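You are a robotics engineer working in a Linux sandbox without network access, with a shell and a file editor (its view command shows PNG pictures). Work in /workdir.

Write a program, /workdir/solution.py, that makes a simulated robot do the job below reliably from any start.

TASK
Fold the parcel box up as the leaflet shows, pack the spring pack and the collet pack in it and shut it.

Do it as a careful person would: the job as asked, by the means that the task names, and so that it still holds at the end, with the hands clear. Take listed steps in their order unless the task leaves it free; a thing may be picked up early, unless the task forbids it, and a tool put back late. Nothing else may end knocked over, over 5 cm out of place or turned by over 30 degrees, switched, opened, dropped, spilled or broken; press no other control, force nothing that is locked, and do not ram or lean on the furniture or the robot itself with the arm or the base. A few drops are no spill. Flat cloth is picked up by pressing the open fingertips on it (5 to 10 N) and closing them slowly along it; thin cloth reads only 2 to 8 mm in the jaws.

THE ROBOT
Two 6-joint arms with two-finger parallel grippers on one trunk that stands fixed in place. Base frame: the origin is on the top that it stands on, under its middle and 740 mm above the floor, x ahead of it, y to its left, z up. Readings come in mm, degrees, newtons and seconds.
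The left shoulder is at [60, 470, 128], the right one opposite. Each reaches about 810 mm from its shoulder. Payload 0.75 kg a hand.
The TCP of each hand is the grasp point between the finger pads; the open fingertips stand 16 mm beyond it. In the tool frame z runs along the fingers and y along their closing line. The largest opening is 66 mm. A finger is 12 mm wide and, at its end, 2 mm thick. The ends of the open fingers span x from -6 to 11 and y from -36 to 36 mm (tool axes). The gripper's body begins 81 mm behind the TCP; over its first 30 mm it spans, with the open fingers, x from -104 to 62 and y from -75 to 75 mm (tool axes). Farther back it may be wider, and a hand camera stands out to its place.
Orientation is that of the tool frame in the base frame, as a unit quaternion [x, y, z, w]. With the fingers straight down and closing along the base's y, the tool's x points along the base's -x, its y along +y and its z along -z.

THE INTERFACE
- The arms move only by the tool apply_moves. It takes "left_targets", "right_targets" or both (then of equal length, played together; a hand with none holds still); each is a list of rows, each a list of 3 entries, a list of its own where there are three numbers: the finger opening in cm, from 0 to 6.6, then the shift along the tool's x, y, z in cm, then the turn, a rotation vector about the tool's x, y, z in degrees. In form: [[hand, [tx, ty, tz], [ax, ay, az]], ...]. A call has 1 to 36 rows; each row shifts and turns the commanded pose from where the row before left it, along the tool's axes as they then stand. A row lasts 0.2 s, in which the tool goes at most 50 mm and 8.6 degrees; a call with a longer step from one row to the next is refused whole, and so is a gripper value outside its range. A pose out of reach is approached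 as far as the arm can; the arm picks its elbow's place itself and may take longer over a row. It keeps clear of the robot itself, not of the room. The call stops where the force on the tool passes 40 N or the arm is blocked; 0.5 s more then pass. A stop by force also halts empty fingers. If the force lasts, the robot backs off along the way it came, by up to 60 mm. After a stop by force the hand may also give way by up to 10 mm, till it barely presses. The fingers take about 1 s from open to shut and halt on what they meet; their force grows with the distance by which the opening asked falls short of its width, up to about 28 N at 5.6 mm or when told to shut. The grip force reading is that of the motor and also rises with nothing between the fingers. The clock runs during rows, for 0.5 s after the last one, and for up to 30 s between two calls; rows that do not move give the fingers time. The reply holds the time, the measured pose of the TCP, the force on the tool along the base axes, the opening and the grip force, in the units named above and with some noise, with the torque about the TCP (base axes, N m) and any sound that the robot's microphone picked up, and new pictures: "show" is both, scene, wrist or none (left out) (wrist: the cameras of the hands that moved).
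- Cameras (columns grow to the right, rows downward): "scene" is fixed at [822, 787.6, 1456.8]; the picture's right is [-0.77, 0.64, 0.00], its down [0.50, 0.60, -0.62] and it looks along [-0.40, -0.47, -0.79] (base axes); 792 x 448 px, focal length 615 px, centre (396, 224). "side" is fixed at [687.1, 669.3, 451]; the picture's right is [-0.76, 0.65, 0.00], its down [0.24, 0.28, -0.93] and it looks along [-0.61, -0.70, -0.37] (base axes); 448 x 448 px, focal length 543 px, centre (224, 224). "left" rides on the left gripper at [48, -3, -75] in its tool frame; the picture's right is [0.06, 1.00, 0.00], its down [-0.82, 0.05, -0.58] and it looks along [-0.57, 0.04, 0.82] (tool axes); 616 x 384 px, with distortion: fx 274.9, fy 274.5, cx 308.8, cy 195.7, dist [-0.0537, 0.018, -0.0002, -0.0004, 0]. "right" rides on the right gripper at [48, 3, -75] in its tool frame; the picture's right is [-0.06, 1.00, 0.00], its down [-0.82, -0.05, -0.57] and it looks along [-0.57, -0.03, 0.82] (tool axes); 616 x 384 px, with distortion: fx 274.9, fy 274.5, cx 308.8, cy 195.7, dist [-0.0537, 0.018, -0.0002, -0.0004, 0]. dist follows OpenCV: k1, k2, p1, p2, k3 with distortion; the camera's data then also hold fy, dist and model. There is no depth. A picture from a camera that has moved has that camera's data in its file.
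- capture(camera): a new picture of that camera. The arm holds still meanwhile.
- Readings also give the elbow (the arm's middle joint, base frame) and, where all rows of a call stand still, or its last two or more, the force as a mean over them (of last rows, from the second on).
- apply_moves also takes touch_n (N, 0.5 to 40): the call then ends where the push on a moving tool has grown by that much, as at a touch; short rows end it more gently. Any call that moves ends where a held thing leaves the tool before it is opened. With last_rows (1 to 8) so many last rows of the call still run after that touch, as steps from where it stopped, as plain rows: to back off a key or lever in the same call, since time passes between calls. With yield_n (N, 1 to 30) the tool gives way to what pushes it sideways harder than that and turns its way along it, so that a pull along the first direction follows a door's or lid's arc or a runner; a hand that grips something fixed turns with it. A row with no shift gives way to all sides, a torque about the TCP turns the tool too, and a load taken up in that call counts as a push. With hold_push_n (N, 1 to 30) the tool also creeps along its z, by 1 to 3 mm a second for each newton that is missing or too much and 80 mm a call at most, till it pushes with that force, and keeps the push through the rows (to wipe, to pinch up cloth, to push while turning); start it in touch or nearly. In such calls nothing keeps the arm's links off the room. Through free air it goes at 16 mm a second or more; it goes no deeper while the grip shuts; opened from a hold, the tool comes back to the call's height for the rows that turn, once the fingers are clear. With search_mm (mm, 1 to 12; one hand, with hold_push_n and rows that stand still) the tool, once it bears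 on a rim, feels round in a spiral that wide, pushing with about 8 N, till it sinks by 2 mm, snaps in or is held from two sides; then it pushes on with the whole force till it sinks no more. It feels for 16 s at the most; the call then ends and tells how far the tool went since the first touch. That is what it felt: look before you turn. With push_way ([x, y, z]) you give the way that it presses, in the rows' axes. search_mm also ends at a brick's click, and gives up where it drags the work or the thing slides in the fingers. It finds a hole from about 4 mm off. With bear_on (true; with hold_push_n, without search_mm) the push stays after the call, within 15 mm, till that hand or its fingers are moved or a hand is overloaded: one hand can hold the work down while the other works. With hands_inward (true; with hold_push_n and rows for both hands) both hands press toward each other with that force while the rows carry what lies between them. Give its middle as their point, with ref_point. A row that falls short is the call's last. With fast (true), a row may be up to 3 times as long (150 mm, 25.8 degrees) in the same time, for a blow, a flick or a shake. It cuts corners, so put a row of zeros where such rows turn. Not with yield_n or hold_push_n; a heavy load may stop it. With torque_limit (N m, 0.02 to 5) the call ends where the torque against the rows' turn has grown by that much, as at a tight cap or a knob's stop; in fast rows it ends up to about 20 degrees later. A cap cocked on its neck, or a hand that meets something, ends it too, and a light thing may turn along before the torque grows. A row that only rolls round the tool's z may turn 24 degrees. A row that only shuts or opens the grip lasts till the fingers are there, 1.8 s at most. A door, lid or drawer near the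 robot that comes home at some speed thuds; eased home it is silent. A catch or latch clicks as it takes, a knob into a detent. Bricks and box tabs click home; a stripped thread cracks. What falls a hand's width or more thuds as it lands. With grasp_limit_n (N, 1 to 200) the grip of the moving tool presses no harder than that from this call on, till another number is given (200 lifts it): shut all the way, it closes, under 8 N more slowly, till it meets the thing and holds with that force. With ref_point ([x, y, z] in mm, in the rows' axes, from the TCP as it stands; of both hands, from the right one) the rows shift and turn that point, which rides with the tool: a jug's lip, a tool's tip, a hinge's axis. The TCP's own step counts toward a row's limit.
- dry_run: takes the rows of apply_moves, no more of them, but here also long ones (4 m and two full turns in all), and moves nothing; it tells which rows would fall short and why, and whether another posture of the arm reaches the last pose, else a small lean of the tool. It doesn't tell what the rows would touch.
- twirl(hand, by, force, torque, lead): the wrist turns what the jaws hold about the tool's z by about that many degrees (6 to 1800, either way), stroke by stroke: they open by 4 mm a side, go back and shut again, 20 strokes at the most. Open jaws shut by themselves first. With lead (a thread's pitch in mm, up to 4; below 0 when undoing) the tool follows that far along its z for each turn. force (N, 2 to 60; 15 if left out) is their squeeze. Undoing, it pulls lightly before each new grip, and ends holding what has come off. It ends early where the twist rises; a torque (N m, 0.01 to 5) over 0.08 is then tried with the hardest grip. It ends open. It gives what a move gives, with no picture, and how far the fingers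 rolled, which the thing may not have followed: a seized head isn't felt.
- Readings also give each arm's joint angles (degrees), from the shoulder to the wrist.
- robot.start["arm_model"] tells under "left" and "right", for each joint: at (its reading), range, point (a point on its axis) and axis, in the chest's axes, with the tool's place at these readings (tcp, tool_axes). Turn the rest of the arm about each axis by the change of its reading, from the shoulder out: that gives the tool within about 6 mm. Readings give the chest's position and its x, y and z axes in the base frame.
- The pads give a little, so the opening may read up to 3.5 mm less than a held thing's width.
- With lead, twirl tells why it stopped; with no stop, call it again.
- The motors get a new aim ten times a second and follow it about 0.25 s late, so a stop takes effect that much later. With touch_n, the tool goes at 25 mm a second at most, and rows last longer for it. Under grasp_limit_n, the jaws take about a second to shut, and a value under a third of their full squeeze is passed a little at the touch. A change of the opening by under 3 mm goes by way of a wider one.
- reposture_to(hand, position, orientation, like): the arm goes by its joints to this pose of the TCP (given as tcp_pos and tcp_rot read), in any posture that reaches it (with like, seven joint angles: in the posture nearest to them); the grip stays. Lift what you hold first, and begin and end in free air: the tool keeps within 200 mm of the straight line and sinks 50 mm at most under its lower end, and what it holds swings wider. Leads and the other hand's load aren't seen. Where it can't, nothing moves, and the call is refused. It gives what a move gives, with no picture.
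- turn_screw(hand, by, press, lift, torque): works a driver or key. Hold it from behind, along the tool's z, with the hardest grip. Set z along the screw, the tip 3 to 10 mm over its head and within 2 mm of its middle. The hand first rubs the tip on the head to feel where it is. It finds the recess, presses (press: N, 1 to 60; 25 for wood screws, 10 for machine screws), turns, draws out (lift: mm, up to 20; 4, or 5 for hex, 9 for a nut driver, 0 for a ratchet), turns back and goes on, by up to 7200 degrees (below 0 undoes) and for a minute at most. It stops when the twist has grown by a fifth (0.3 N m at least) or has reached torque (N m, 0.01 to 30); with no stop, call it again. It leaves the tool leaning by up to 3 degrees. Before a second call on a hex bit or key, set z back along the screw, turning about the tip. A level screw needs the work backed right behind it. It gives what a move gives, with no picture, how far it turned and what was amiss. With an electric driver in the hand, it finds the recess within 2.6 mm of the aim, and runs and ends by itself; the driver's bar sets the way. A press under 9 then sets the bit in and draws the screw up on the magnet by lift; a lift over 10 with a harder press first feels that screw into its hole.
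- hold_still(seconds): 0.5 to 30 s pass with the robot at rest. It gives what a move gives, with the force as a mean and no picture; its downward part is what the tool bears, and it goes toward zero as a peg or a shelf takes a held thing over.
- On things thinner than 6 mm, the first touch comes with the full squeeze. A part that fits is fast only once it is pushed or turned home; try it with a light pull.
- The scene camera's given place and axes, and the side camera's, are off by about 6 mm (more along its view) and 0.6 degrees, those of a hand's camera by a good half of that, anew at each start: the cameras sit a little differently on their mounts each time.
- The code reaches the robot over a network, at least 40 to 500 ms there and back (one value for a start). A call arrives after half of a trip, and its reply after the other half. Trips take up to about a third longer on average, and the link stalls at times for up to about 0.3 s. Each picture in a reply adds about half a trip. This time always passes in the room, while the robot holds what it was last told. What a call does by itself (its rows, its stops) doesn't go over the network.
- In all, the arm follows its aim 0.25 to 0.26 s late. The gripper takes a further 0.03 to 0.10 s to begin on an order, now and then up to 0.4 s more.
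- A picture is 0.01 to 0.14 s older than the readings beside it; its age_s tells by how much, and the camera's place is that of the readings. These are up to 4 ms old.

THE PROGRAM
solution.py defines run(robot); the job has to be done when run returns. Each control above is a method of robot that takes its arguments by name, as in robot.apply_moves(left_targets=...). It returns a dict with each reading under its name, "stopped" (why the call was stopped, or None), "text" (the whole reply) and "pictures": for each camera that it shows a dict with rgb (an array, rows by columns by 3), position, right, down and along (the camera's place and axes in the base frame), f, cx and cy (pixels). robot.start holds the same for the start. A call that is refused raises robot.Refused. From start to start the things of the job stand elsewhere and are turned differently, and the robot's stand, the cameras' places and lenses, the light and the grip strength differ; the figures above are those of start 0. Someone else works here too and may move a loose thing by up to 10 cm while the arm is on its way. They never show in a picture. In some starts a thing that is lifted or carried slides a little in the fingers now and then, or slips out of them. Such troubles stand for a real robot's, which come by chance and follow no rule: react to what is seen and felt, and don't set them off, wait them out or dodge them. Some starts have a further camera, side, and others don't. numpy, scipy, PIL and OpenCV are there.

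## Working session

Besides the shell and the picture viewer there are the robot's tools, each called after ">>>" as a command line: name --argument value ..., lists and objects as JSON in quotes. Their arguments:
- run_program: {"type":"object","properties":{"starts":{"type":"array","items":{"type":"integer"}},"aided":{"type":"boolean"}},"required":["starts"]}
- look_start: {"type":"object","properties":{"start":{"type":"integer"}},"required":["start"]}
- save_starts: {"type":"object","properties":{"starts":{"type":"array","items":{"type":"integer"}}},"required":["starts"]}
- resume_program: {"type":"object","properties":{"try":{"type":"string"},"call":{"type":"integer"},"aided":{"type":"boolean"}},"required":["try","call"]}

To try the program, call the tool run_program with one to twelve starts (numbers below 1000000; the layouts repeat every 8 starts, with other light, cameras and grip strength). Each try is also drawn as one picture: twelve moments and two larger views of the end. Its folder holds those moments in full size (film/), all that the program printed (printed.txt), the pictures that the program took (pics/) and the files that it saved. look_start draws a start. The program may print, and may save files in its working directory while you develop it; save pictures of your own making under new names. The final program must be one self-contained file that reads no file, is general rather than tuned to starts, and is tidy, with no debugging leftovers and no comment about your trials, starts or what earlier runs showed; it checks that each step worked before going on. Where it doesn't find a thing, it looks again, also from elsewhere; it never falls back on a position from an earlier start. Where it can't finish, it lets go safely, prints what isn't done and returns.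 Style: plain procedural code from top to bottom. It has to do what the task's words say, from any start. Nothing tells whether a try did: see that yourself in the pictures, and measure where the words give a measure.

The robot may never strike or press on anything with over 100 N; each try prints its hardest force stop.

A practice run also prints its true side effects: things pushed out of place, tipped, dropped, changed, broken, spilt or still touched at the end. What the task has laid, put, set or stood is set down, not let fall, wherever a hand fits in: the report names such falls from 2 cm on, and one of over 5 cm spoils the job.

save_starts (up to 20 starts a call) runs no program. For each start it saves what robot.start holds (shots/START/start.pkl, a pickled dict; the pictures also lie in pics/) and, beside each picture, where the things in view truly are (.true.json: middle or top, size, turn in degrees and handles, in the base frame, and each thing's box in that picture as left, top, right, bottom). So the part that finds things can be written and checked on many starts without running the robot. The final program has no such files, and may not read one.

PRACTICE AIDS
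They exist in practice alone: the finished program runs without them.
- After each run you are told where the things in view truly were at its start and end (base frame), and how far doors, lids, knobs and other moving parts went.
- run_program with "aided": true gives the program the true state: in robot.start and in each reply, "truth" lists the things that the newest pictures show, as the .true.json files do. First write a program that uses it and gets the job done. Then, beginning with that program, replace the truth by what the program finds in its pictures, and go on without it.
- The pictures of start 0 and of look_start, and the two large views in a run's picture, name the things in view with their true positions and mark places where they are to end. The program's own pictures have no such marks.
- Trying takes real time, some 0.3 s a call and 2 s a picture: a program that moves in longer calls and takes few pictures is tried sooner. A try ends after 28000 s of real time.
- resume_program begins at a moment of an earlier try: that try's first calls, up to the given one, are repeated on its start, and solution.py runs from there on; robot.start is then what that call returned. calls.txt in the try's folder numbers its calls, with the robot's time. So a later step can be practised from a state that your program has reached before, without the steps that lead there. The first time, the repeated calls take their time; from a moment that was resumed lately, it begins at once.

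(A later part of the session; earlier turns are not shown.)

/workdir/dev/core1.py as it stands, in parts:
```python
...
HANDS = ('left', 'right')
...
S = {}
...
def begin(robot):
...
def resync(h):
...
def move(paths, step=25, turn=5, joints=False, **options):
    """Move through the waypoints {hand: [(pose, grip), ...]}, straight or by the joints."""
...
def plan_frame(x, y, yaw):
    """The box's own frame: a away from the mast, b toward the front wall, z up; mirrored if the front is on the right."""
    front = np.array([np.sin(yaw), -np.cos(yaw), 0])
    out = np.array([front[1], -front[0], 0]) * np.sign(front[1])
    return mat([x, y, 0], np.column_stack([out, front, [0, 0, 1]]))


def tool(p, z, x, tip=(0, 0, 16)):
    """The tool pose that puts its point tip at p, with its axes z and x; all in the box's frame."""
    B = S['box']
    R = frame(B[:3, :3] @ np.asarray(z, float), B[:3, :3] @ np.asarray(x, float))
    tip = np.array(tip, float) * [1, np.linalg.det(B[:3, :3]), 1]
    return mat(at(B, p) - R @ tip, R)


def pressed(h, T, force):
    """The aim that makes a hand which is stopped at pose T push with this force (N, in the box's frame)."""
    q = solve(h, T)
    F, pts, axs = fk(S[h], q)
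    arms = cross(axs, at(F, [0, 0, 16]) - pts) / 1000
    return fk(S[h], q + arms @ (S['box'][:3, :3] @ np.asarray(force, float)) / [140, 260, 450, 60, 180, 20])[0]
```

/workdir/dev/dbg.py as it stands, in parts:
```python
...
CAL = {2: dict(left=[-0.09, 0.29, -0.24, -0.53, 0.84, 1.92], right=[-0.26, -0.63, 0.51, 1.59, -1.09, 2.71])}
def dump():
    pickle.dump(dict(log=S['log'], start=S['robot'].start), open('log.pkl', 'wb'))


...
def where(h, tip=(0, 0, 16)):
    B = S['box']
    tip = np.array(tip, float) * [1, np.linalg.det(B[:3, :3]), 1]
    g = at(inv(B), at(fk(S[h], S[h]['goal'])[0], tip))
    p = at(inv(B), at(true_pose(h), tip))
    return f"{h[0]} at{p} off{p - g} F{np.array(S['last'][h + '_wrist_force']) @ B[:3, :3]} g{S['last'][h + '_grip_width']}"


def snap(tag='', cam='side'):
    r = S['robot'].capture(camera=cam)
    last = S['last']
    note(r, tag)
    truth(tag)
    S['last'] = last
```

```bash
cd /workdir; cat > dev/exp2.py <<'E'


def run(robot):
    begin(robot)
    for h in HANDS:
        S[h]['off'] = np.radians(CAL[2][h]); resync(h)
    S['box'] = plan_frame(190.2, -6.1, np.radians(176.66))
    F, K = 'left', 'right'
    P = (3, -33, 16)
    try:
        hold = lambda z: tool([-20, 20, z], [.2, -.9, -1], [0, 1, 0], (7, 0, 16))
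        def tip(r, th, lean=.15, f=0, fz=0):
            th = np.radians(th)
            T = tool([91.2 + r * np.cos(th), -60, 1.5 + r * np.sin(th)], [-lean, 0, -1], [0, -1, 0], P)
            return pressed(K, T, [-f * np.cos(th), 0, -f * np.sin(th) * .5 - fz]) if f else T
        move({K: [(tip(90, 60), 66)], F: [(hold(80), 0)]}, joints=True, free=HANDS)
        move({K: [(tip(58, 12), 66)], F: [(hold(15), 0)]}, free=HANDS)
        move({F: [(hold(3), 0), (pressed(F, hold(3), [0, 0, -25]), 0)]}, step=8)
        for step in (1, 2.5, 5):
            move({K: [(tip(58, 10), 66), (tip(57, 0), 66), (tip(57, -3), 66)]}, step=8)
            move({K: [(tip(53, 0, f=7, fz=2), 66)]}, step=5)
            print(where(K, P))
            move({K: [(tip(53, t, f=7), 66) for t in (0, 5, 10)]}, step=step)
            print(where(K, P)); snap(f'10 {step}')
            if step < 5:
                move({K: [(tip(53, t, f=7), 66) for t in (5, -2)]}, step=1.5)
                move({K: [(tip(58, 0), 66)]})
        move({K: [(tip(53, 5, f=7), 66), (tip(53, -2, f=7), 66), (tip(58, 0), 66), (tip(58, 10), 66), (tip(57, 0), 66), (tip(57, -3), 66)]}, step=3)
        move({K: [(tip(53, 0, f=7, fz=2), 66)]}, step=5)
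        for t in (5, 10, 15, 20, 25, 30):
            move({K: [(tip(53, t, f=7), 66)]}, step=1)
            print(where(K, P)); snap(f'{t}')
        move({K: [(tip(58, 30), 66), (tip(60, 10), 66)]}, step=6); snap('off')
        move({K: [(tip(57, 0), 66), (tip(44, 0), 66)]}, step=6); print(where(K, P)); snap('under')
        for top in (50, 70, 90, 110, 130, 150):
            move({K: [(tip(44, t, .3), 66) for t in range(20, top + 1, 10)]}, step=8); print(where(K, P)); snap(f'fold{top}')
            if not any(t.get('now', 0) > 10 for t in S['log'][-1]['r']['truth']): return
            move({K: [(tip(44, t, .3), 66) for t in range(top, 9, -10)]}, step=8); print(where(K, P)); snap('back')
        robot.hold_still(seconds=20); snap('later')
    finally:
        dump()
E
cat dev/core1.py dev/dbg.py dev/exp2.py > solution.py
```

```text
(no output)
```

>>> run_program --starts '[2]' --aided true

```text
start 2: the program ran to its end; ended at 57 s after 39 calls; force stops 0; side effects: spares parcel is still touched; picture: runs/011_start2/film.png
truly, at the start (base frame, mm): parcel box middle [190.0, -6.0, 2.0], turned 177.0 degrees; spring pack middle [42.0, 240.0, 9.0], turned -176.0 degrees; parcel box inside top [190.0, -8.0, 3.0], turned 177.0 degrees; collet pack middle [198.0, 307.0, 9.0], turned -153.0 degrees; parcel box left lid wing middle [284.0, -257.0, 2.0], turned to 0.0 degrees (shut 90.0, open 0.0); parcel box lid flap middle [170.0, -360.0, 2.0], turned to 0.0 degrees (shut 90.0, open 0.0); parcel box inner wall middle [201.0, 176.0, 2.0], turned to -0.0 degrees (shut 90.0, open 0.0); parcel box lid middle [176.0, -247.0, 2.0], turned to 0.0 degrees (shut 90.0, open 0.0); parcel box wall top middle [199.0, 147.0, 2.0], turned to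 -0.0 degrees (shut 90.0, open 0.0); parcel box left front ear middle [315.0, 110.0, 2.0], turned to -0.0 degrees (shut 90.0, open 0.0); parcel box front wall middle [197.0, 117.0, 2.0], turned to -0.0 degrees (shut 90.0, open 0.0); parcel box left back ear middle [301.0, -135.0, 2.0], turned to 0.0 degrees (shut 90.0, open 0.0); parcel box right front ear middle [79.0, 123.0, 2.0], turned to -0.0 degrees (shut 90.0, open 0.0); parcel box right lid wing middle [68.0, -244.0, 2.0], turned to 0.0 degrees (shut 90.0, open 0.0)
truly, at the end (base frame, mm): parcel box middle [189.0, -7.0, 2.0], turned 176.0 degrees; spring pack middle [42.0, 240.0, 9.0], turned -176.0 degrees; parcel box inside top [189.0, -8.0, 3.0], turned 176.0 degrees; collet pack middle [198.0, 307.0, 9.0], turned -153.0 degrees; parcel box left side middle [307.0, -15.0, 2.0], turned to 0.3 degrees (shut 90.0, open 0.0); parcel box left back ear middle [297.0, -137.0, 2.0], turned to 0.4 degrees (shut 90.0, open 0.0); parcel box right side middle [71.0, 2.0, 2.0], turned to 0.0 degrees (shut 90.0, open 0.0); parcel box front wall middle [198.0, 116.0, 2.0], turned to 0.0 degrees (shut 90.0, open 0.0); parcel box back wall middle [180.0, -130.0, 2.0], turned to 0.0 degrees (shut 90.0, open 0.0); parcel box wall top middle [200.0, 146.0, 2.0], turned to -0.0 degrees (shut 90.0, open 0.0); parcel box right front ear middle [80.0, 124.0, 2.0], turned to 0.0 degrees (shut 90.0, open 0.0); parcel box inner wall middle [202.0, 175.0, 2.0], turned to -0.0 degrees (shut 90.0, open 0.0); parcel box left front ear middle [315.0, 107.0, 2.0], turned to 0.1 degrees (shut 90.0, open 0.0); parcel box right back ear middle [62.0, -120.0, 2.0], turned to 0.1 degrees (shut 90.0, open 0.0); parcel box left lid wing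 middle [279.0, -259.0, 2.0], turned to 0.0 degrees (shut 90.0, open 0.0); parcel box lid middle [171.0, -247.0, 2.0], turned to -0.0 degrees (shut 90.0, open 0.0)
truly, parts that move: parcel box left lid wing turns from 90 (shut) to 0 (open) degrees: 0 at the start, 0 to 0 on the way, 0 at the end; parcel box lid flap turns from 90 (shut) to 0 (open) degrees: 0 at the start, 0 to 0 on the way, 0 at the end; parcel box inner wall turns from 90 (shut) to 0 (open) degrees: -0 at the start, -0 to -0 on the way, -0 at the end; parcel box lid turns from 90 (shut) to 0 (open) degrees: 0 at the start, 0 to 0 on the way, -0 at the end; parcel box wall top turns from 90 (shut) to 0 (open) degrees: -0 at the start, -0 to -0 on the way, -0 at the end; parcel box left front ear turns from 90 (shut) to 0 (open) degrees: -0 at the start, -0 to 0.1 on the way, 0.1 at the end; parcel box front wall turns from 90 (shut) to 0 (open) degrees: -0 at the start, -0 to -0 on the way, 0 at the end; parcel box left back ear turns from 90 (shut) to 0 (open) degrees: 0 at the start, 0 to 0.4 on the way, 0.4 at the end
r at[144.3 -61.2   1.4] off[13.4 -5.4  3.4] F[13.6  9.7 -3.8] g66.0
r at[143.2 -61.6   7.3] off[12.7 -6.4 -1.4] F[ 7.  -2.1 -7.4] g66.0
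[7] 10 1 box[189.0, -7.0, 2.0] y176.0 t0 ls=6.4
r at[143.7 -61.7   1.6] off[12.7 -5.9  3.7] F[10.5  4.3 -2.8] g66.2
r at[143.2 -61.4   7.8] off[12.7 -6.3 -0.9] F[ 7.3 -0.9 -6.9] g66.2
[13] 10 2.5 box[189.0, -6.0, 2.0] y176.0 t0 ls=6.9
r at[143.5 -60.5   1.8] off[12.6 -4.7  3.9] F[13.1  9.3 -2.9] g65.6
r at[143.1 -60.6   8.6] off[12.7 -5.4 -0. ] F[ 7.2 -0.6 -6. ] g65.6
[19] 10 5 box[189.0, -7.0, 2.0] y176.0 t0 lbe=0.4 ls=7.5
r at[142.8 -61.6   4.9] off[11.8 -6.6  0.5] F[ 9.   0.2 -4.9] g66.0
[23] 5 box[189.0, -7.0, 2.0] y176.0 t0 lbe=0.4 ls=3.5
r at[142.8 -61.6   7.9] off[12.3 -6.4 -0.8] F[ 8.4  1.7 -6.6] g66.0
[25] 10 box[189.0, -7.0, 2.0] y176.0 t0 lbe=0.4 ls=6.8
r at[142.1 -61.7  11.1] off[12.5 -6.4 -1.9] F[ 8.9 -0.5 -6.9] g66.0
[27] 15 box[189.0, -7.0, 2.0] y176.0 t0 lbe=0.4 ls=10.5
r at[131.4 -56.7  18.1] off[ 2.8 -1.1  1. ] F[ 2.   2.6 -3.6] g66.0
[29] 20 box[189.0, -7.0, 2.0] y176.0 t0 lbe=0.4
r at[130.1 -56.3  23. ] off[ 2.8 -0.5  1.8] F[ 1.8  3.  -4.2] g66.0
[31] 25 box[189.0, -7.0, 2.0] y176.0 t0 lbe=0.4
r at[128.6 -56.3  27.6] off[ 3.  -0.1  2.4] F[ 3.1  5.2 -3.8] g66.0
[33] 30 box[189.0, -7.0, 2.0] y176.0 t0 lbe=0.4
[35] off box[189.0, -7.0, 2.0] y176.0 t0 lbe=0.4
r at[142.9 -63.1   2. ] off[ 7.7 -3.1  0.5] F[ 9.9 10.1 -3.2] g66.0
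[37] under box[189.0, -7.0, 2.0] y176.0 t0 lbe=0.4 ls=0.5
r at[120.5 -63.6  34.7] off[ 1.1 -3.6 -0.5] F[ 4.5  8.9 -2.2] g66.0
[39] fold50 box[189.0, -7.0, 2.0] y176.0 t0 lbe=0.4 ls=0.3
```

```bash
cd /workdir; cat >> dev/dbg.py <<'E'


def ang(name):
    for l in S['log'][::-1]:
        for t in l['r'].get('truth', []):
            if t['name'] == 'parcel box ' + name:
                return t['now']
E
cat > dev/exp2.py <<'E'


def run(robot):
    begin(robot)
    for h in HANDS:
        S[h]['off'] = np.radians(CAL[2][h]); resync(h)
    S['box'] = plan_frame(190.2, -6.1, np.radians(176.66))
    F, K = 'left', 'right'
    P = (3, -33, 16)
    try:
        hold = lambda z: tool([-50, -10, z], [.1, -.9, -1], [0, 1, 0], (7, 0, 16))
        def tip(r, th, lean=8, f=0, fz=0):
            th = np.radians(th)
            T = tool([91.2 + r * np.cos(th), -50, 1.5 + r * np.sin(th)], [-np.tan(np.radians(lean)), 0, -1], [0, -1, 0], P)
            return pressed(K, T, [-f * np.cos(th), 0, -f * np.sin(th) + (2 * np.cos(th) if th > 0 else 0) - fz]) if f else T
        move({K: [(tip(90, 60), 66)], F: [(hold(80), 0)]}, joints=True, free=HANDS)
        move({K: [(tip(58, 12), 66)], F: [(hold(15), 0)]}, free=HANDS)
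        move({F: [(hold(3), 0), (pressed(F, hold(3), [0, 0, -28]), 0)]}, step=8)
        for f, k in ((7, 1.5), (12, 0), (12, 1.2), (16, 1)):
            move({K: [(tip(58, 10), 66), (tip(57, 0), 66), (tip(57, -3), 66)]}, step=8)
            move({K: [(tip(53, 0, f=f, fz=2), 66)], F: [(pressed(F, hold(3), [f / 2, 0, -28]), 0)]}, step=5)
            print(f, k, where(K, P))
            for t in (7, 14, 21, 28, 36):
                move({K: [(tip(53, t, min(45, 8 + k * t), f=f), 66)]}, step=2, turn=2)
                print(where(K, P)); snap(f'{t}')
                if ang('left side') < 2: break
            else:
                break
            move({F: [(pressed(F, hold(3), [0, 0, -28]), 0)]})
        move({K: [(tip(58, 36, 30), 66), (tip(60, 10, 30), 66)], F: [(pressed(F, hold(3), [0, 0, -20]), 0)]}, step=6); snap('off')
        move({K: [(tip(57, 0, 30), 66), (tip(44, 0, 30), 66)]}, step=6); print(where(K, P)); snap('under')
        for top in (50, 70, 90, 110, 130, 150):
            move({K: [(tip(44, t, 25), 66) for t in range(20, top + 1, 10)]}, step=8); print(where(K, P)); snap(f'fold{top}')
            if ang('left side') < 10: return
            move({K: [(tip(44, t, 25), 66) for t in range(top, 9, -10)]}, step=8); print(where(K, P)); snap('back')
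        robot.hold_still(seconds=20); snap('later')
    finally:
        dump()
E
cat dev/core1.py dev/dbg.py dev/exp2.py > solution.py
```

```text
(no output)
```

>>> run_program --starts '[2]' --aided true

```text
start 2: the program ran to its end; ended at 100 s after 61 calls; force stops 0; side effects: spares parcel is still touched; picture: runs/012_start2/film.png
truly, at the start (base frame, mm): parcel box middle [190.0, -6.0, 2.0], turned 177.0 degrees; spring pack middle [42.0, 240.0, 9.0], turned -176.0 degrees; parcel box inside top [190.0, -8.0, 3.0], turned 177.0 degrees; collet pack middle [198.0, 307.0, 9.0], turned -153.0 degrees; parcel box left lid wing middle [284.0, -257.0, 2.0], turned to 0.0 degrees (shut 90.0, open 0.0); parcel box lid flap middle [170.0, -360.0, 2.0], turned to 0.0 degrees (shut 90.0, open 0.0); parcel box inner wall middle [201.0, 176.0, 2.0], turned to -0.0 degrees (shut 90.0, open 0.0); parcel box lid middle [176.0, -247.0, 2.0], turned to 0.0 degrees (shut 90.0, open 0.0); parcel box wall top middle [199.0, 147.0, 2.0], turned to -0.0 degrees (shut 90.0, open 0.0); parcel box left front ear middle [315.0, 110.0, 2.0], turned to -0.0 degrees (shut 90.0, open 0.0); parcel box front wall middle [197.0, 117.0, 2.0], turned to -0.0 degrees (shut 90.0, open 0.0); parcel box left back ear middle [301.0, -135.0, 2.0], turned to 0.0 degrees (shut 90.0, open 0.0); parcel box right front ear middle [79.0, 123.0, 2.0], turned to -0.0 degrees (shut 90.0, open 0.0); parcel box right lid wing middle [68.0, -244.0, 2.0], turned to 0.0 degrees (shut 90.0, open 0.0)
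truly, at the end (base frame, mm): parcel box middle [186.0, -10.0, 2.0], turned 174.0 degrees; spring pack middle [42.0, 240.0, 9.0], turned -176.0 degrees; parcel box inside top [186.0, -11.0, 3.0], turned 174.0 degrees; collet pack middle [198.0, 307.0, 9.0], turned -153.0 degrees; parcel box left side middle [286.0, -21.0, 27.0], turned to 69.9 degrees (shut 90.0, open 0.0); parcel box right side middle [68.0, 3.0, 2.0], turned to 1.3 degrees (shut 90.0, open 0.0); parcel box left back ear middle [273.0, -143.0, 26.0], turned to -1.1 degrees (shut 90.0, open 0.0); parcel box back wall middle [172.0, -132.0, 2.0], turned to 0.0 degrees (shut 90.0, open 0.0); parcel box right back ear middle [55.0, -118.0, 2.0], turned to 0.1 degrees (shut 90.0, open 0.0); parcel box front wall middle [200.0, 113.0, 2.0], turned to 0.0 degrees (shut 90.0, open 0.0); parcel box right front ear middle [82.0, 125.0, 2.0], turned to 0.0 degrees (shut 90.0, open 0.0); parcel box left front ear middle [300.0, 101.0, 26.0], turned to -1.1 degrees (shut 90.0, open 0.0); parcel box wall top middle [203.0, 142.0, 2.0], turned to -0.0 degrees (shut 90.0, open 0.0); parcel box inner wall middle [206.0, 172.0, 2.0], turned to -0.0 degrees (shut 90.0, open 0.0); parcel box left lid wing middle [266.0, -265.0, 2.0], turned to -0.0 degrees (shut 90.0, open 0.0); parcel box lid middle [159.0, -250.0, 2.0], turned to -0.0 degrees (shut 90.0, open 0.0)
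truly, parts that move: parcel box left lid wing turns from 90 (shut) to 0 (open) degrees: 0 at the start, 0 to 0 on the way, -0 at the end; parcel box lid flap turns from 90 (shut) to 0 (open) degrees: 0 at the start, 0 to 0 on the way, 0 at the end; parcel box inner wall turns from 90 (shut) to 0 (open) degrees: -0 at the start, -0 to -0 on the way, -0 at the end; parcel box lid turns from 90 (shut) to 0 (open) degrees: 0 at the start, -0.1 to 0 on the way, -0 at the end; parcel box wall top turns from 90 (shut) to 0 (open) degrees: -0 at the start, -0 to -0 on the way, -0 at the end; parcel box left front ear turns from 90 (shut) to 0 (open) degrees: -0 at the start, -2.4 to -0 on the way, -1.1 at the end; parcel box front wall turns from 90 (shut) to 0 (open) degrees: -0 at the start, -0 to 0.1 on the way, 0 at the end; parcel box left back ear turns from 90 (shut) to 0 (open) degrees: 0 at the start, -2.4 to 0.1 on the way, -1.1 at the end
.7] g66.0
[18] 21 box[190.0, -6.0, 2.0] y177.0 t0
12 1.2 r at[144.6 -50.4   1.5] off[23.8 -8.3  4.7] F[19.9  9.3  0.7] g66.0
r at[144.8 -50.3   6.8] off[23.8 -9.8 -0.2] F[  7.  -10.   -0.6] g65.9
[23] 7 box[190.0, -6.0, 2.0] y177.0 t0 ls=5.4
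r at[143.7 -50.6  12.2] off[22.8 -9.6 -0.5] F[ 7.8 -7.3 -1.8] g66.0
[25] 14 box[190.0, -6.0, 2.0] y176.0 t0 ls=11.2
r at[142.6 -50.7  16.8] off[21.7 -8.9 -1.2] F[ 4.8 -8.4 -1.1] g65.9
[27] 21 box[190.0, -7.0, 2.0] y176.0 t0 ls=15.8
r at[141.5 -50.6  21.2] off[21.  -7.7 -1.4] F[ 4.9 -8.5 -0.6] g65.9
[29] 28 box[190.0, -7.0, 2.0] y176.0 t0 ls=20.5
r at[138.6 -50.9  27.7] off[19.9 -6.5  0.6] F[ 5.2 -7.9  0.6] g65.9
[31] 36 box[190.0, -7.0, 2.0] y176.0 t0 ls=28.2
[33] off box[189.0, -7.0, 2.0] y176.0 t0 ls=8.3
r at[139.4 -51.4   3. ] off[ 4.2 -1.4  1.5] F[ 9.6 10.2 -2.5] g65.9
[35] under box[189.0, -7.0, 2.0] y176.0 t0 ls=8.5
r at[128.4 -55.5  32.1] off[ 8.9 -5.5 -3.2] F[13.2  9.  -4.9] g65.9
[37] fold50 box[187.0, -9.0, 5.0] y175.0 t2 bwa=0.7 ls=33.6 rs=2.1
r at[137.7 -51.6   8.6] off[ 3.2 -1.6 -0.5] F[-2.2 -2.7  1.5] g65.9
[39] back box[187.0, -8.0, 2.0] y175.0 t0 ls=14.8 rs=1.4
r at[117.1 -54.5  41.4] off[10.8 -4.5 -1.4] F[12.5  9.2 -3. ] g65.9
[41] fold70 box[186.0, -9.0, 3.0] y174.0 t1 ls=52.1 rs=1.4
r at[136.3 -49.6  10.4] off[1.7 0.4 1.2] F[-1.7 -1.3  2.3] g65.9
[43] back box[186.0, -8.0, 2.0] y175.0 t0 ls=23.8 rs=1.3
r at[102.  -53.9  48.4] off[10.8 -3.9  2.9] F[10.5  9.   0.9] g65.9
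[45] fold90 box[185.0, -10.0, 2.0] y174.0 t0 ls=71.4 rs=1.3
r at[135.8 -49.2   9.9] off[1.2 0.8 0.8] F[-2.5 -2.8  1.8] g65.9
[47] back box[185.0, -10.0, 2.0] y174.0 t0 ls=34.4 rs=1.3
r at[ 84.8 -51.9  48.2] off[ 8.6 -1.9  5.4] F[10.2  8.2  2.5] g65.9
[49] fold110 box[185.0, -10.0, 2.0] y174.0 t0 ls=92.2 rs=1.3
r at[135.  -49.7   9.6] off[0.5 0.3 0.4] F[-3.7 -4.8  1.7] g65.9
[51] back box[185.0, -10.0, 2.0] y174.0 t0 ls=45.8 rs=1.3
r at[ 70.5 -51.6  40.4] off[ 7.6 -1.6  5.2] F[9.5 7.7 2. ] g65.9
[53] fold130 box[185.0, -10.0, 2.0] y174.0 t0 ls=113.2 rs=1.3
r at[136.1 -49.   10.2] off[1.6 1.  1. ] F[-0.2  0.4  2.7] g65.9
[55] back box[185.0, -10.0, 2.0] y174.0 t0 ls=57.1 rs=1.3
r at[ 58.5 -51.2  30.3] off[ 5.4 -1.2  6.8] F[5.5 1.  7.2] g65.7
[57] fold150 box[185.0, -10.0, 2.0] y174.0 t0 lbe=-2.4 lfe=-2.4 ls=135.8 rs=1.3
r at[135.6 -50.7   8.3] off[ 1.1 -0.7 -0.9] F[-4.1 -4.6  1.8] g65.8
[59] back box[185.0, -10.0, 2.0] y174.0 t0 lbe=-1.2 lfe=-1.2 ls=70.0 rs=1.3
[60] later box[186.0, -10.0, 2.0] y174.0 t0 lbe=-1.1 lfe=-1.1 ls=69.9 rs=1.3
```

```bash
cd /workdir; ls; ls dev runs; wc -l dev/*.py
```

```text
blank_avg.png
cal2.pkl
dev
m.png
m2.png
pics
runs
shots
solution.py
start0
dev:
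core0.py
core1.py
dbg.py
exp1.py
exp2.py
exp_cal.py
film.py
fit0.py
fit1.py
fit2.py
fit3.py
fit4.py
truthfit.py
util.py

runs:
002_start7
003_start7
004_start2
005_start2
006_start2
007_start2
008_start2
009_start2
010_start2
011_start2
012_start2
   99 dev/core0.py
  295 dev/core1.py
   43 dev/dbg.py
   25 dev/exp1.py
   38 dev/exp2.py
   29 dev/exp_cal.py
   21 dev/film.py
   61 dev/fit0.py
   70 dev/fit1.py
   16 dev/fit2.py
   32 dev/fit3.py
   44 dev/fit4.py
   28 dev/truthfit.py
   20 dev/util.py
  821 total
```

```bash
cd /workdir; cat dev/core1.py; cat dev/dbg.py; cat dev/exp2.py
```

```text
import numpy as np, cv2, pickle
from scipy.spatial.transform import Rotation as Rot

HANDS = ('left', 'right')
J6 = [0, 1, 3, 4, 5, 6]
S = {}


def unit(v):
    v = np.asarray(v, float)
    return v / np.linalg.norm(v)


def rotm(v):
    return cv2.Rodrigues(np.asarray(v, float))[0]


def rotv(R):
    return Rot.from_matrix(R).as_rotvec()


def mat(p, R=None):
    T = np.eye(4)
    T[:3, 3] = p
    if R is not None:
        T[:3, :3] = R
    return T


def inv(T):
    return mat(-T[:3, :3].T @ T[:3, 3], T[:3, :3].T)


def at(T, p):
    return np.asarray(p, float) @ T[:3, :3].T + T[:3, 3]


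def frame(z, x):
    z = unit(z)
    x = unit(np.asarray(x, float) - z * np.dot(x, z))
    return np.column_stack([x, np.cross(z, x), z])


def ortho(R):
    u, _, v = np.linalg.svd(R)
    return u @ v


def blend(A, B, s):
    return mat(A[:3, 3] + s * (B[:3, 3] - A[:3, 3]), A[:3, :3] @ rotm(s * rotv(A[:3, :3].T @ B[:3, :3])))


def gap(A, B):
    return np.linalg.norm(A[:3, 3] - B[:3, 3]), np.degrees(np.linalg.norm(rotv(A[:3, :3].T @ B[:3, :3])))


def cross(a, b):
    return np.stack([a[..., 1] * b[..., 2] - a[..., 2] * b[..., 1], a[..., 2] * b[..., 0] - a[..., 0] * b[..., 2],
                     a[..., 0] * b[..., 1] - a[..., 1] * b[..., 0]], -1)


def fk(A, q):
    R, t = np.eye(3), np.zeros(3)
    pts, axs = np.zeros((6, 3)), np.zeros((6, 3))
    for i in range(6):
        pts[i], axs[i] = R @ A['pt'][i] + t, R @ A['ax'][i]
        Q = rotm(axs[i] * (q[i] - A['at'][i]))
        R, t = Q @ R, Q @ (t - pts[i]) + pts[i]
    return mat(t, R) @ A['T'], pts, axs


def jac(T, pts, axs):
    return np.vstack([cross(axs, T[:3, 3] - pts).T, axs.T])


def ik(A, T, q):
    q = np.array(q, float)
    W = np.array([1, 1, 1, 200, 200, 200.])
    for _ in range(50):
        F, pts, axs = fk(A, q)
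        e = np.r_[T[:3, 3] - F[:3, 3], rotv(T[:3, :3] @ F[:3, :3].T)] * W
        if np.abs(e).max() < 0.02:
            break
        J = jac(F, pts, axs) * W[:, None]
        d = np.linalg.solve(J.T @ J + 10 * np.eye(6), J.T @ e)
        q = np.clip(q + d * min(1, 0.4 / np.abs(d).max()), A['lim'][:, 0], A['lim'][:, 1])
    return q, np.abs(e).max()


def read_pose(r, h):
    return mat(r[h + '_tcp_pos'], Rot.from_quat(r[h + '_tcp_rot']).as_matrix())


def read_q(r, h):
    return ik(S[h], read_pose(r, h), np.radians(np.array(r[h + '_joint angles'])[J6]))[0]


def true_pose(h):
    return fk(S[h], S[h]['q'] + S[h]['off'])[0]


def begin(robot):
    r = robot.start
    S.update(robot=robot, last=r, log=[])
    for h in HANDS:
        m = r['arm_model'][h]
        o = np.array([0, 0, r['chest position'][2]], float)
        S[h] = dict(at=np.radians(np.array(m['at'])[J6]), lim=np.radians(np.array(m['range'])[J6]),
                    pt=np.array(m['point'])[J6] + o, ax=np.array([unit(m['axis'][i]) for i in J6]),
                    T=mat(np.array(m['tcp']) + o, ortho(np.array(m['tool_axes']).T)),
                    off=np.zeros(6), grip=66.0, servo=np.array([0.18, 0.10, 0.2, 0.42]), way=np.zeros(6))
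        S[h]['cov'] = np.diag(np.r_[np.zeros(6), 0.04, 0.03, 0.2, 0.1] ** 2)
        S[h]['q'] = read_q(r, h)
        resync(h)


def lag_terms(A, q, way):
    """How far each joint rests from its aim: a fixed part, and a part linear in the servo figures (radians)."""
    _, pts, _ = fk(A, q)
    r = np.linalg.norm((pts - pts[1])[:, :2], axis=1) * np.sign((pts - pts[1])[:, :2] @ (pts[4] - pts[1])[:2])
    load = (7.2 * r[2] + 3.3 * r[3] + 2.8 * r[4] + 7.1 * r[5]) / 1000
    L = np.zeros((6, 4))
    L[1, :2] = load, -way[1] * (load + 4.5)
    L[2, 2:] = 1, -way[2]
    return np.radians(-way * [0.14, 0, 0, 0.16, 0.27, 0.15]), np.radians(L)


def lag(A, q, way):
    fixed, L = lag_terms(A, q, way)
    return fixed + L @ A['servo']


def resync(h):
    A = S[h]
    A['way'] = np.zeros(6)
    A['goal'] = A['q'] + A['off']
    A['cmd'] = fk(A, A['q'] - lag(A, A['q'], A['way']))[0]
    p = A['cmd'][:3, 3]
    X = np.eye(6)
    X[:3, 3:] = cross(np.eye(3), -p).T
    A['cov'][:6, :], A['cov'][:, :6] = 0, 0
    A['cov'][:6, :6] = X @ np.diag(np.array([4, 4, 7, 0.012, 0.012, 0.012]) ** 2) @ X.T


def learn(h):
    """After a free move, refine the estimate of the robot's hidden aim and of the joints' friction."""
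    A = S[h]
    qc, _ = ik(A, A['cmd'], A['q'])
    F, pts, axs = fk(A, qc)
    X = np.eye(6)
    X[:3, 3:] = cross(np.eye(3), F[:3, 3]).T
    fixed, L = lag_terms(A, A['q'], A['way'])
    H = np.hstack([np.linalg.pinv(jac(F, pts, axs)) @ X, L])
    y = A['q'] - qc - fixed - L @ A['servo']
    sd = np.radians([0.1, 0.2, 0.18, 0.2, 0.2, 0.25]) + np.radians([.1, .8, .3, .1, .2, .1]) * (1 - np.abs(A['way']))
    C = H @ A['cov'] @ H.T
    sd *= np.maximum(1, np.abs(y) / np.sqrt(np.diag(C) + sd ** 2) / 1.5)
    K = A['cov'] @ H.T @ np.linalg.inv(C + np.diag(sd ** 2))
    x = K @ y
    A['cov'] = A['cov'] - K @ H @ A['cov']
    A['cmd'] = mat(x[:3], rotm(x[3:6])) @ A['cmd']
    A['servo'] = A['servo'] + x[6:]


def note(r, tag=''):
    S['last'] = r
    for h in HANDS:
        if h + '_tcp_pos' in r:
            S[h]['q'] = read_q(r, h)
    S['log'].append(dict(r=r, tag=tag, box=S.get('box'), **{h: dict(q=S[h]['q'], goal=S[h]['goal'], off=S[h]['off'], cmd=S[h]['cmd'], way=S[h]['way']) for h in HANDS}))


def play(tracks, rest=1, free=(), tag='', **options):
    """Run joint tracks {hand: [(q, grip), ...]} of equal length, one row each, with the joints' lag made up for."""
    rows = {h: [] for h in tracks}
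    for i in range(len(next(iter(tracks.values())))):
        aims = {}
        for h, track in tracks.items():
            A, (q, grip) = S[h], track[i]
            A['way'] = np.clip(A['way'] + (q - A['goal']) / np.radians(0.15), -1, 1)
            A['goal'], A['grip'] = q, grip
            aims[h] = fk(A, q - A['off'] - lag(A, q, A['way']))[0]
        n = 1 + int(max(max(d / 49, a / 8.4) for d, a in (gap(S[h]['cmd'], aims[h]) for h in tracks)))
        for h in tracks:
            start = S[h]['cmd']
            for k in range(1, n + 1):
                aim = blend(start, aims[h], k / n)
                D = inv(S[h]['cmd']) @ aim
                rows[h].append([float(S[h]['grip']) / 10, (D[:3, 3] / 10).tolist(), np.degrees(rotv(D[:3, :3])).tolist()])
                S[h]['cmd'] = aim
    for h in tracks:
        rows[h] += [[float(S[h]['grip']) / 10, [0, 0, 0], [0, 0, 0]]] * rest
    count = len(next(iter(rows.values())))
    for i in range(0, count, 36):
        extra = {k: v for k, v in options.items() if k != 'show' or i + 36 >= count}
        r = S['robot'].apply_moves(**{h + '_targets': rows[h][i:i + 36] for h in tracks}, **extra)
        note(r, tag)
        short = [l for l in r['text'].split('\n') if 'out of reach' in l]
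        if r['stopped'] or short:
            print('STOP', tag, r['stopped'], short)
            for h in tracks:
                resync(h)
            return False
    for h in free:
        learn(h)
    return True


def move(paths, step=25, turn=5, joints=False, **options):
    """Move through the waypoints {hand: [(pose, grip), ...]}, straight or by the joints."""
    tracks = {h: [] for h in paths}
    now = {h: (S[h]['goal'], S[h]['grip']) for h in paths}
    for i in range(max(len(p) for p in paths.values())):
        legs, n = {}, 1
        for h, path in paths.items():
            T, grip = path[min(i, len(path) - 1)]
            start = fk(S[h], now[h][0])[0]
            T = start if T is None else T
            d, a = gap(start, T)
            q = None
            if joints:
                q = solve(h, T)
                a = max(a, np.degrees(np.abs(q - now[h][0]).max()) * 0.7)
            legs[h] = start, T, q, now[h][1] if grip is None else grip
            n = max(n, int(np.ceil(d / step)), int(np.ceil(a / turn)))
        for h, (start, T, end, grip) in legs.items():
            q0, g0 = now[h]
            q = q0
            for k in range(1, n + 1):
                if joints:
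                    q = q0 + (end - q0) * k / n
                else:
                    q, miss = ik(S[h], blend(start, T, k / n), q)
                    if miss > 3:
                        raise RuntimeError(f'IKMISS {h} {miss:.0f} {np.degrees(q).round()}')
                tracks[h].append((q, grip))
            now[h] = q, grip
    return play(tracks, **options)


def solve(h, T):
    """Joint angles for a pose, in the elbow-up posture with the wrist bent down."""
    A = S[h]
    best = None
    wrist = at(T, [0, 0, -200])[:2] - A['pt'][1][:2]
    side = 1 if h == 'right' else -1
    for roll in (0, 1.8, -1.8):
        q, miss = ik(A, T, [side * np.arctan2(wrist[1], wrist[0]), 0.3, 1.4, 0, 1.2, roll])
        cost = miss + 5 * (q[4] < 0) + 0.1 * abs(q[3])
        if best is None or cost < best[0]:
            best = cost, q, miss
        if cost < 0.3:
            break
    if best[2] > 3:
        print('IKMISS solve', h, round(best[2]), np.degrees(best[1]).round())
    return best[1]


def settle(h, tol=1.0, tries=3, **options):
    """Nudge a free hand till its true pose is within tol mm of its goal."""
    A = S[h]
    for _ in range(tries):
        if gap(true_pose(h), fk(A, A['goal'])[0])[0] < tol:
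            return
        miss = A['goal'] - A['off'] - A['q']
        way = np.clip(A['way'] + miss / np.radians(0.1), -1, 1)
        qc, _ = ik(A, A['cmd'], A['q'])
        aim = fk(A, qc + miss - lag(A, A['q'], way) + lag(A, A['q'], A['way']))[0]
        D = inv(A['cmd']) @ aim
        A['cmd'], A['way'] = aim, way
        still = [float(A['grip']) / 10, [0, 0, 0], [0, 0, 0]]
        note(S['robot'].apply_moves(**{h + '_targets': [[still[0], (D[:3, 3] / 10).tolist(), np.degrees(rotv(D[:3, :3])).tolist()], still]}), 'settle')


def plan_frame(x, y, yaw):
    """The box's own frame: a away from the mast, b toward the front wall, z up; mirrored if the front is on the right."""
    front = np.array([np.sin(yaw), -np.cos(yaw), 0])
    out = np.array([front[1], -front[0], 0]) * np.sign(front[1])
    return mat([x, y, 0], np.column_stack([out, front, [0, 0, 1]]))


def tool(p, z, x, tip=(0, 0, 16)):
    """The tool pose that puts its point tip at p, with its axes z and x; all in the box's frame."""
    B = S['box']
    R = frame(B[:3, :3] @ np.asarray(z, float), B[:3, :3] @ np.asarray(x, float))
    tip = np.array(tip, float) * [1, np.linalg.det(B[:3, :3]), 1]
    return mat(at(B, p) - R @ tip, R)


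def pressed(h, T, force):
    """The aim that makes a hand which is stopped at pose T push with this force (N, in the box's frame)."""
    q = solve(h, T)
    F, pts, axs = fk(S[h], q)
    arms = cross(axs, at(F, [0, 0, 16]) - pts) / 1000
    return fk(S[h], q + arms @ (S['box'][:3, :3] @ np.asarray(force, float)) / [140, 260, 450, 60, 180, 20])[0]


np.set_printoptions(suppress=True, linewidth=200, precision=1)
CAL = {2: dict(left=[-0.09, 0.29, -0.24, -0.53, 0.84, 1.92], right=[-0.26, -0.63, 0.51, 1.59, -1.09, 2.71])}


def dump():
    pickle.dump(dict(log=S['log'], start=S['robot'].start), open('log.pkl', 'wb'))


def truth(tag=''):
    r = S['last']
    out = []
    for t in r.get('truth', []):
        n = t['name'].replace('parcel box ', '')
        if n == 'parcel box':
            out.insert(0, f"box{t['centre']} y{t['yaw']} t{t['tilt']}")
        elif 'now' in t and abs(t['now']) > 0.25:
            out.append(''.join(w[0] + (w[1] if w in ('wall', 'wing', 'flap') else '') for w in n.split()) + f"={t['now']:.1f}")
    print(f"[{len(S['log'])}] {tag}", *out[:1], *sorted(out[1:]))


def where(h, tip=(0, 0, 16)):
    B = S['box']
    tip = np.array(tip, float) * [1, np.linalg.det(B[:3, :3]), 1]
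    g = at(inv(B), at(fk(S[h], S[h]['goal'])[0], tip))
    p = at(inv(B), at(true_pose(h), tip))
    return f"{h[0]} at{p} off{p - g} F{np.array(S['last'][h + '_wrist_force']) @ B[:3, :3]} g{S['last'][h + '_grip_width']}"


def snap(tag='', cam='side'):
    r = S['robot'].capture(camera=cam)
    last = S['last']
    note(r, tag)
    truth(tag)
    S['last'] = last


def ang(name):
    for l in S['log'][::-1]:
        for t in l['r'].get('truth', []):
            if t['name'] == 'parcel box ' + name:
                return t['now']


def run(robot):
    begin(robot)
    for h in HANDS:
        S[h]['off'] = np.radians(CAL[2][h]); resync(h)
    S['box'] = plan_frame(190.2, -6.1, np.radians(176.66))
    F, K = 'left', 'right'
    P = (3, -33, 16)
    try:
        hold = lambda z: tool([-50, -10, z], [.1, -.9, -1], [0, 1, 0], (7, 0, 16))
        def tip(r, th, lean=8, f=0, fz=0):
            th = np.radians(th)
            T = tool([91.2 + r * np.cos(th), -50, 1.5 + r * np.sin(th)], [-np.tan(np.radians(lean)), 0, -1], [0, -1, 0], P)
            return pressed(K, T, [-f * np.cos(th), 0, -f * np.sin(th) + (2 * np.cos(th) if th > 0 else 0) - fz]) if f else T
        move({K: [(tip(90, 60), 66)], F: [(hold(80), 0)]}, joints=True, free=HANDS)
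        move({K: [(tip(58, 12), 66)], F: [(hold(15), 0)]}, free=HANDS)
        move({F: [(hold(3), 0), (pressed(F, hold(3), [0, 0, -28]), 0)]}, step=8)
        for f, k in ((7, 1.5), (12, 0), (12, 1.2), (16, 1)):
            move({K: [(tip(58, 10), 66), (tip(57, 0), 66), (tip(57, -3), 66)]}, step=8)
            move({K: [(tip(53, 0, f=f, fz=2), 66)], F: [(pressed(F, hold(3), [f / 2, 0, -28]), 0)]}, step=5)
            print(f, k, where(K, P))
            for t in (7, 14, 21, 28, 36):
                move({K: [(tip(53, t, min(45, 8 + k * t), f=f), 66)]}, step=2, turn=2)
                print(where(K, P)); snap(f'{t}')
                if ang('left side') < 2: break
            else:
                break
            move({F: [(pressed(F, hold(3), [0, 0, -28]), 0)]})
        move({K: [(tip(58, 36, 30), 66), (tip(60, 10, 30), 66)], F: [(pressed(F, hold(3), [0, 0, -20]), 0)]}, step=6); snap('off')
        move({K: [(tip(57, 0, 30), 66), (tip(44, 0, 30), 66)]}, step=6); print(where(K, P)); snap('under')
        for top in (50, 70, 90, 110, 130, 150):
            move({K: [(tip(44, t, 25), 66) for t in range(20, top + 1, 10)]}, step=8); print(where(K, P)); snap(f'fold{top}')
            if ang('left side') < 10: return
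            move({K: [(tip(44, t, 25), 66) for t in range(top, 9, -10)]}, step=8); print(where(K, P)); snap('back')
        robot.hold_still(seconds=20); snap('later')
    finally:
        dump()
```

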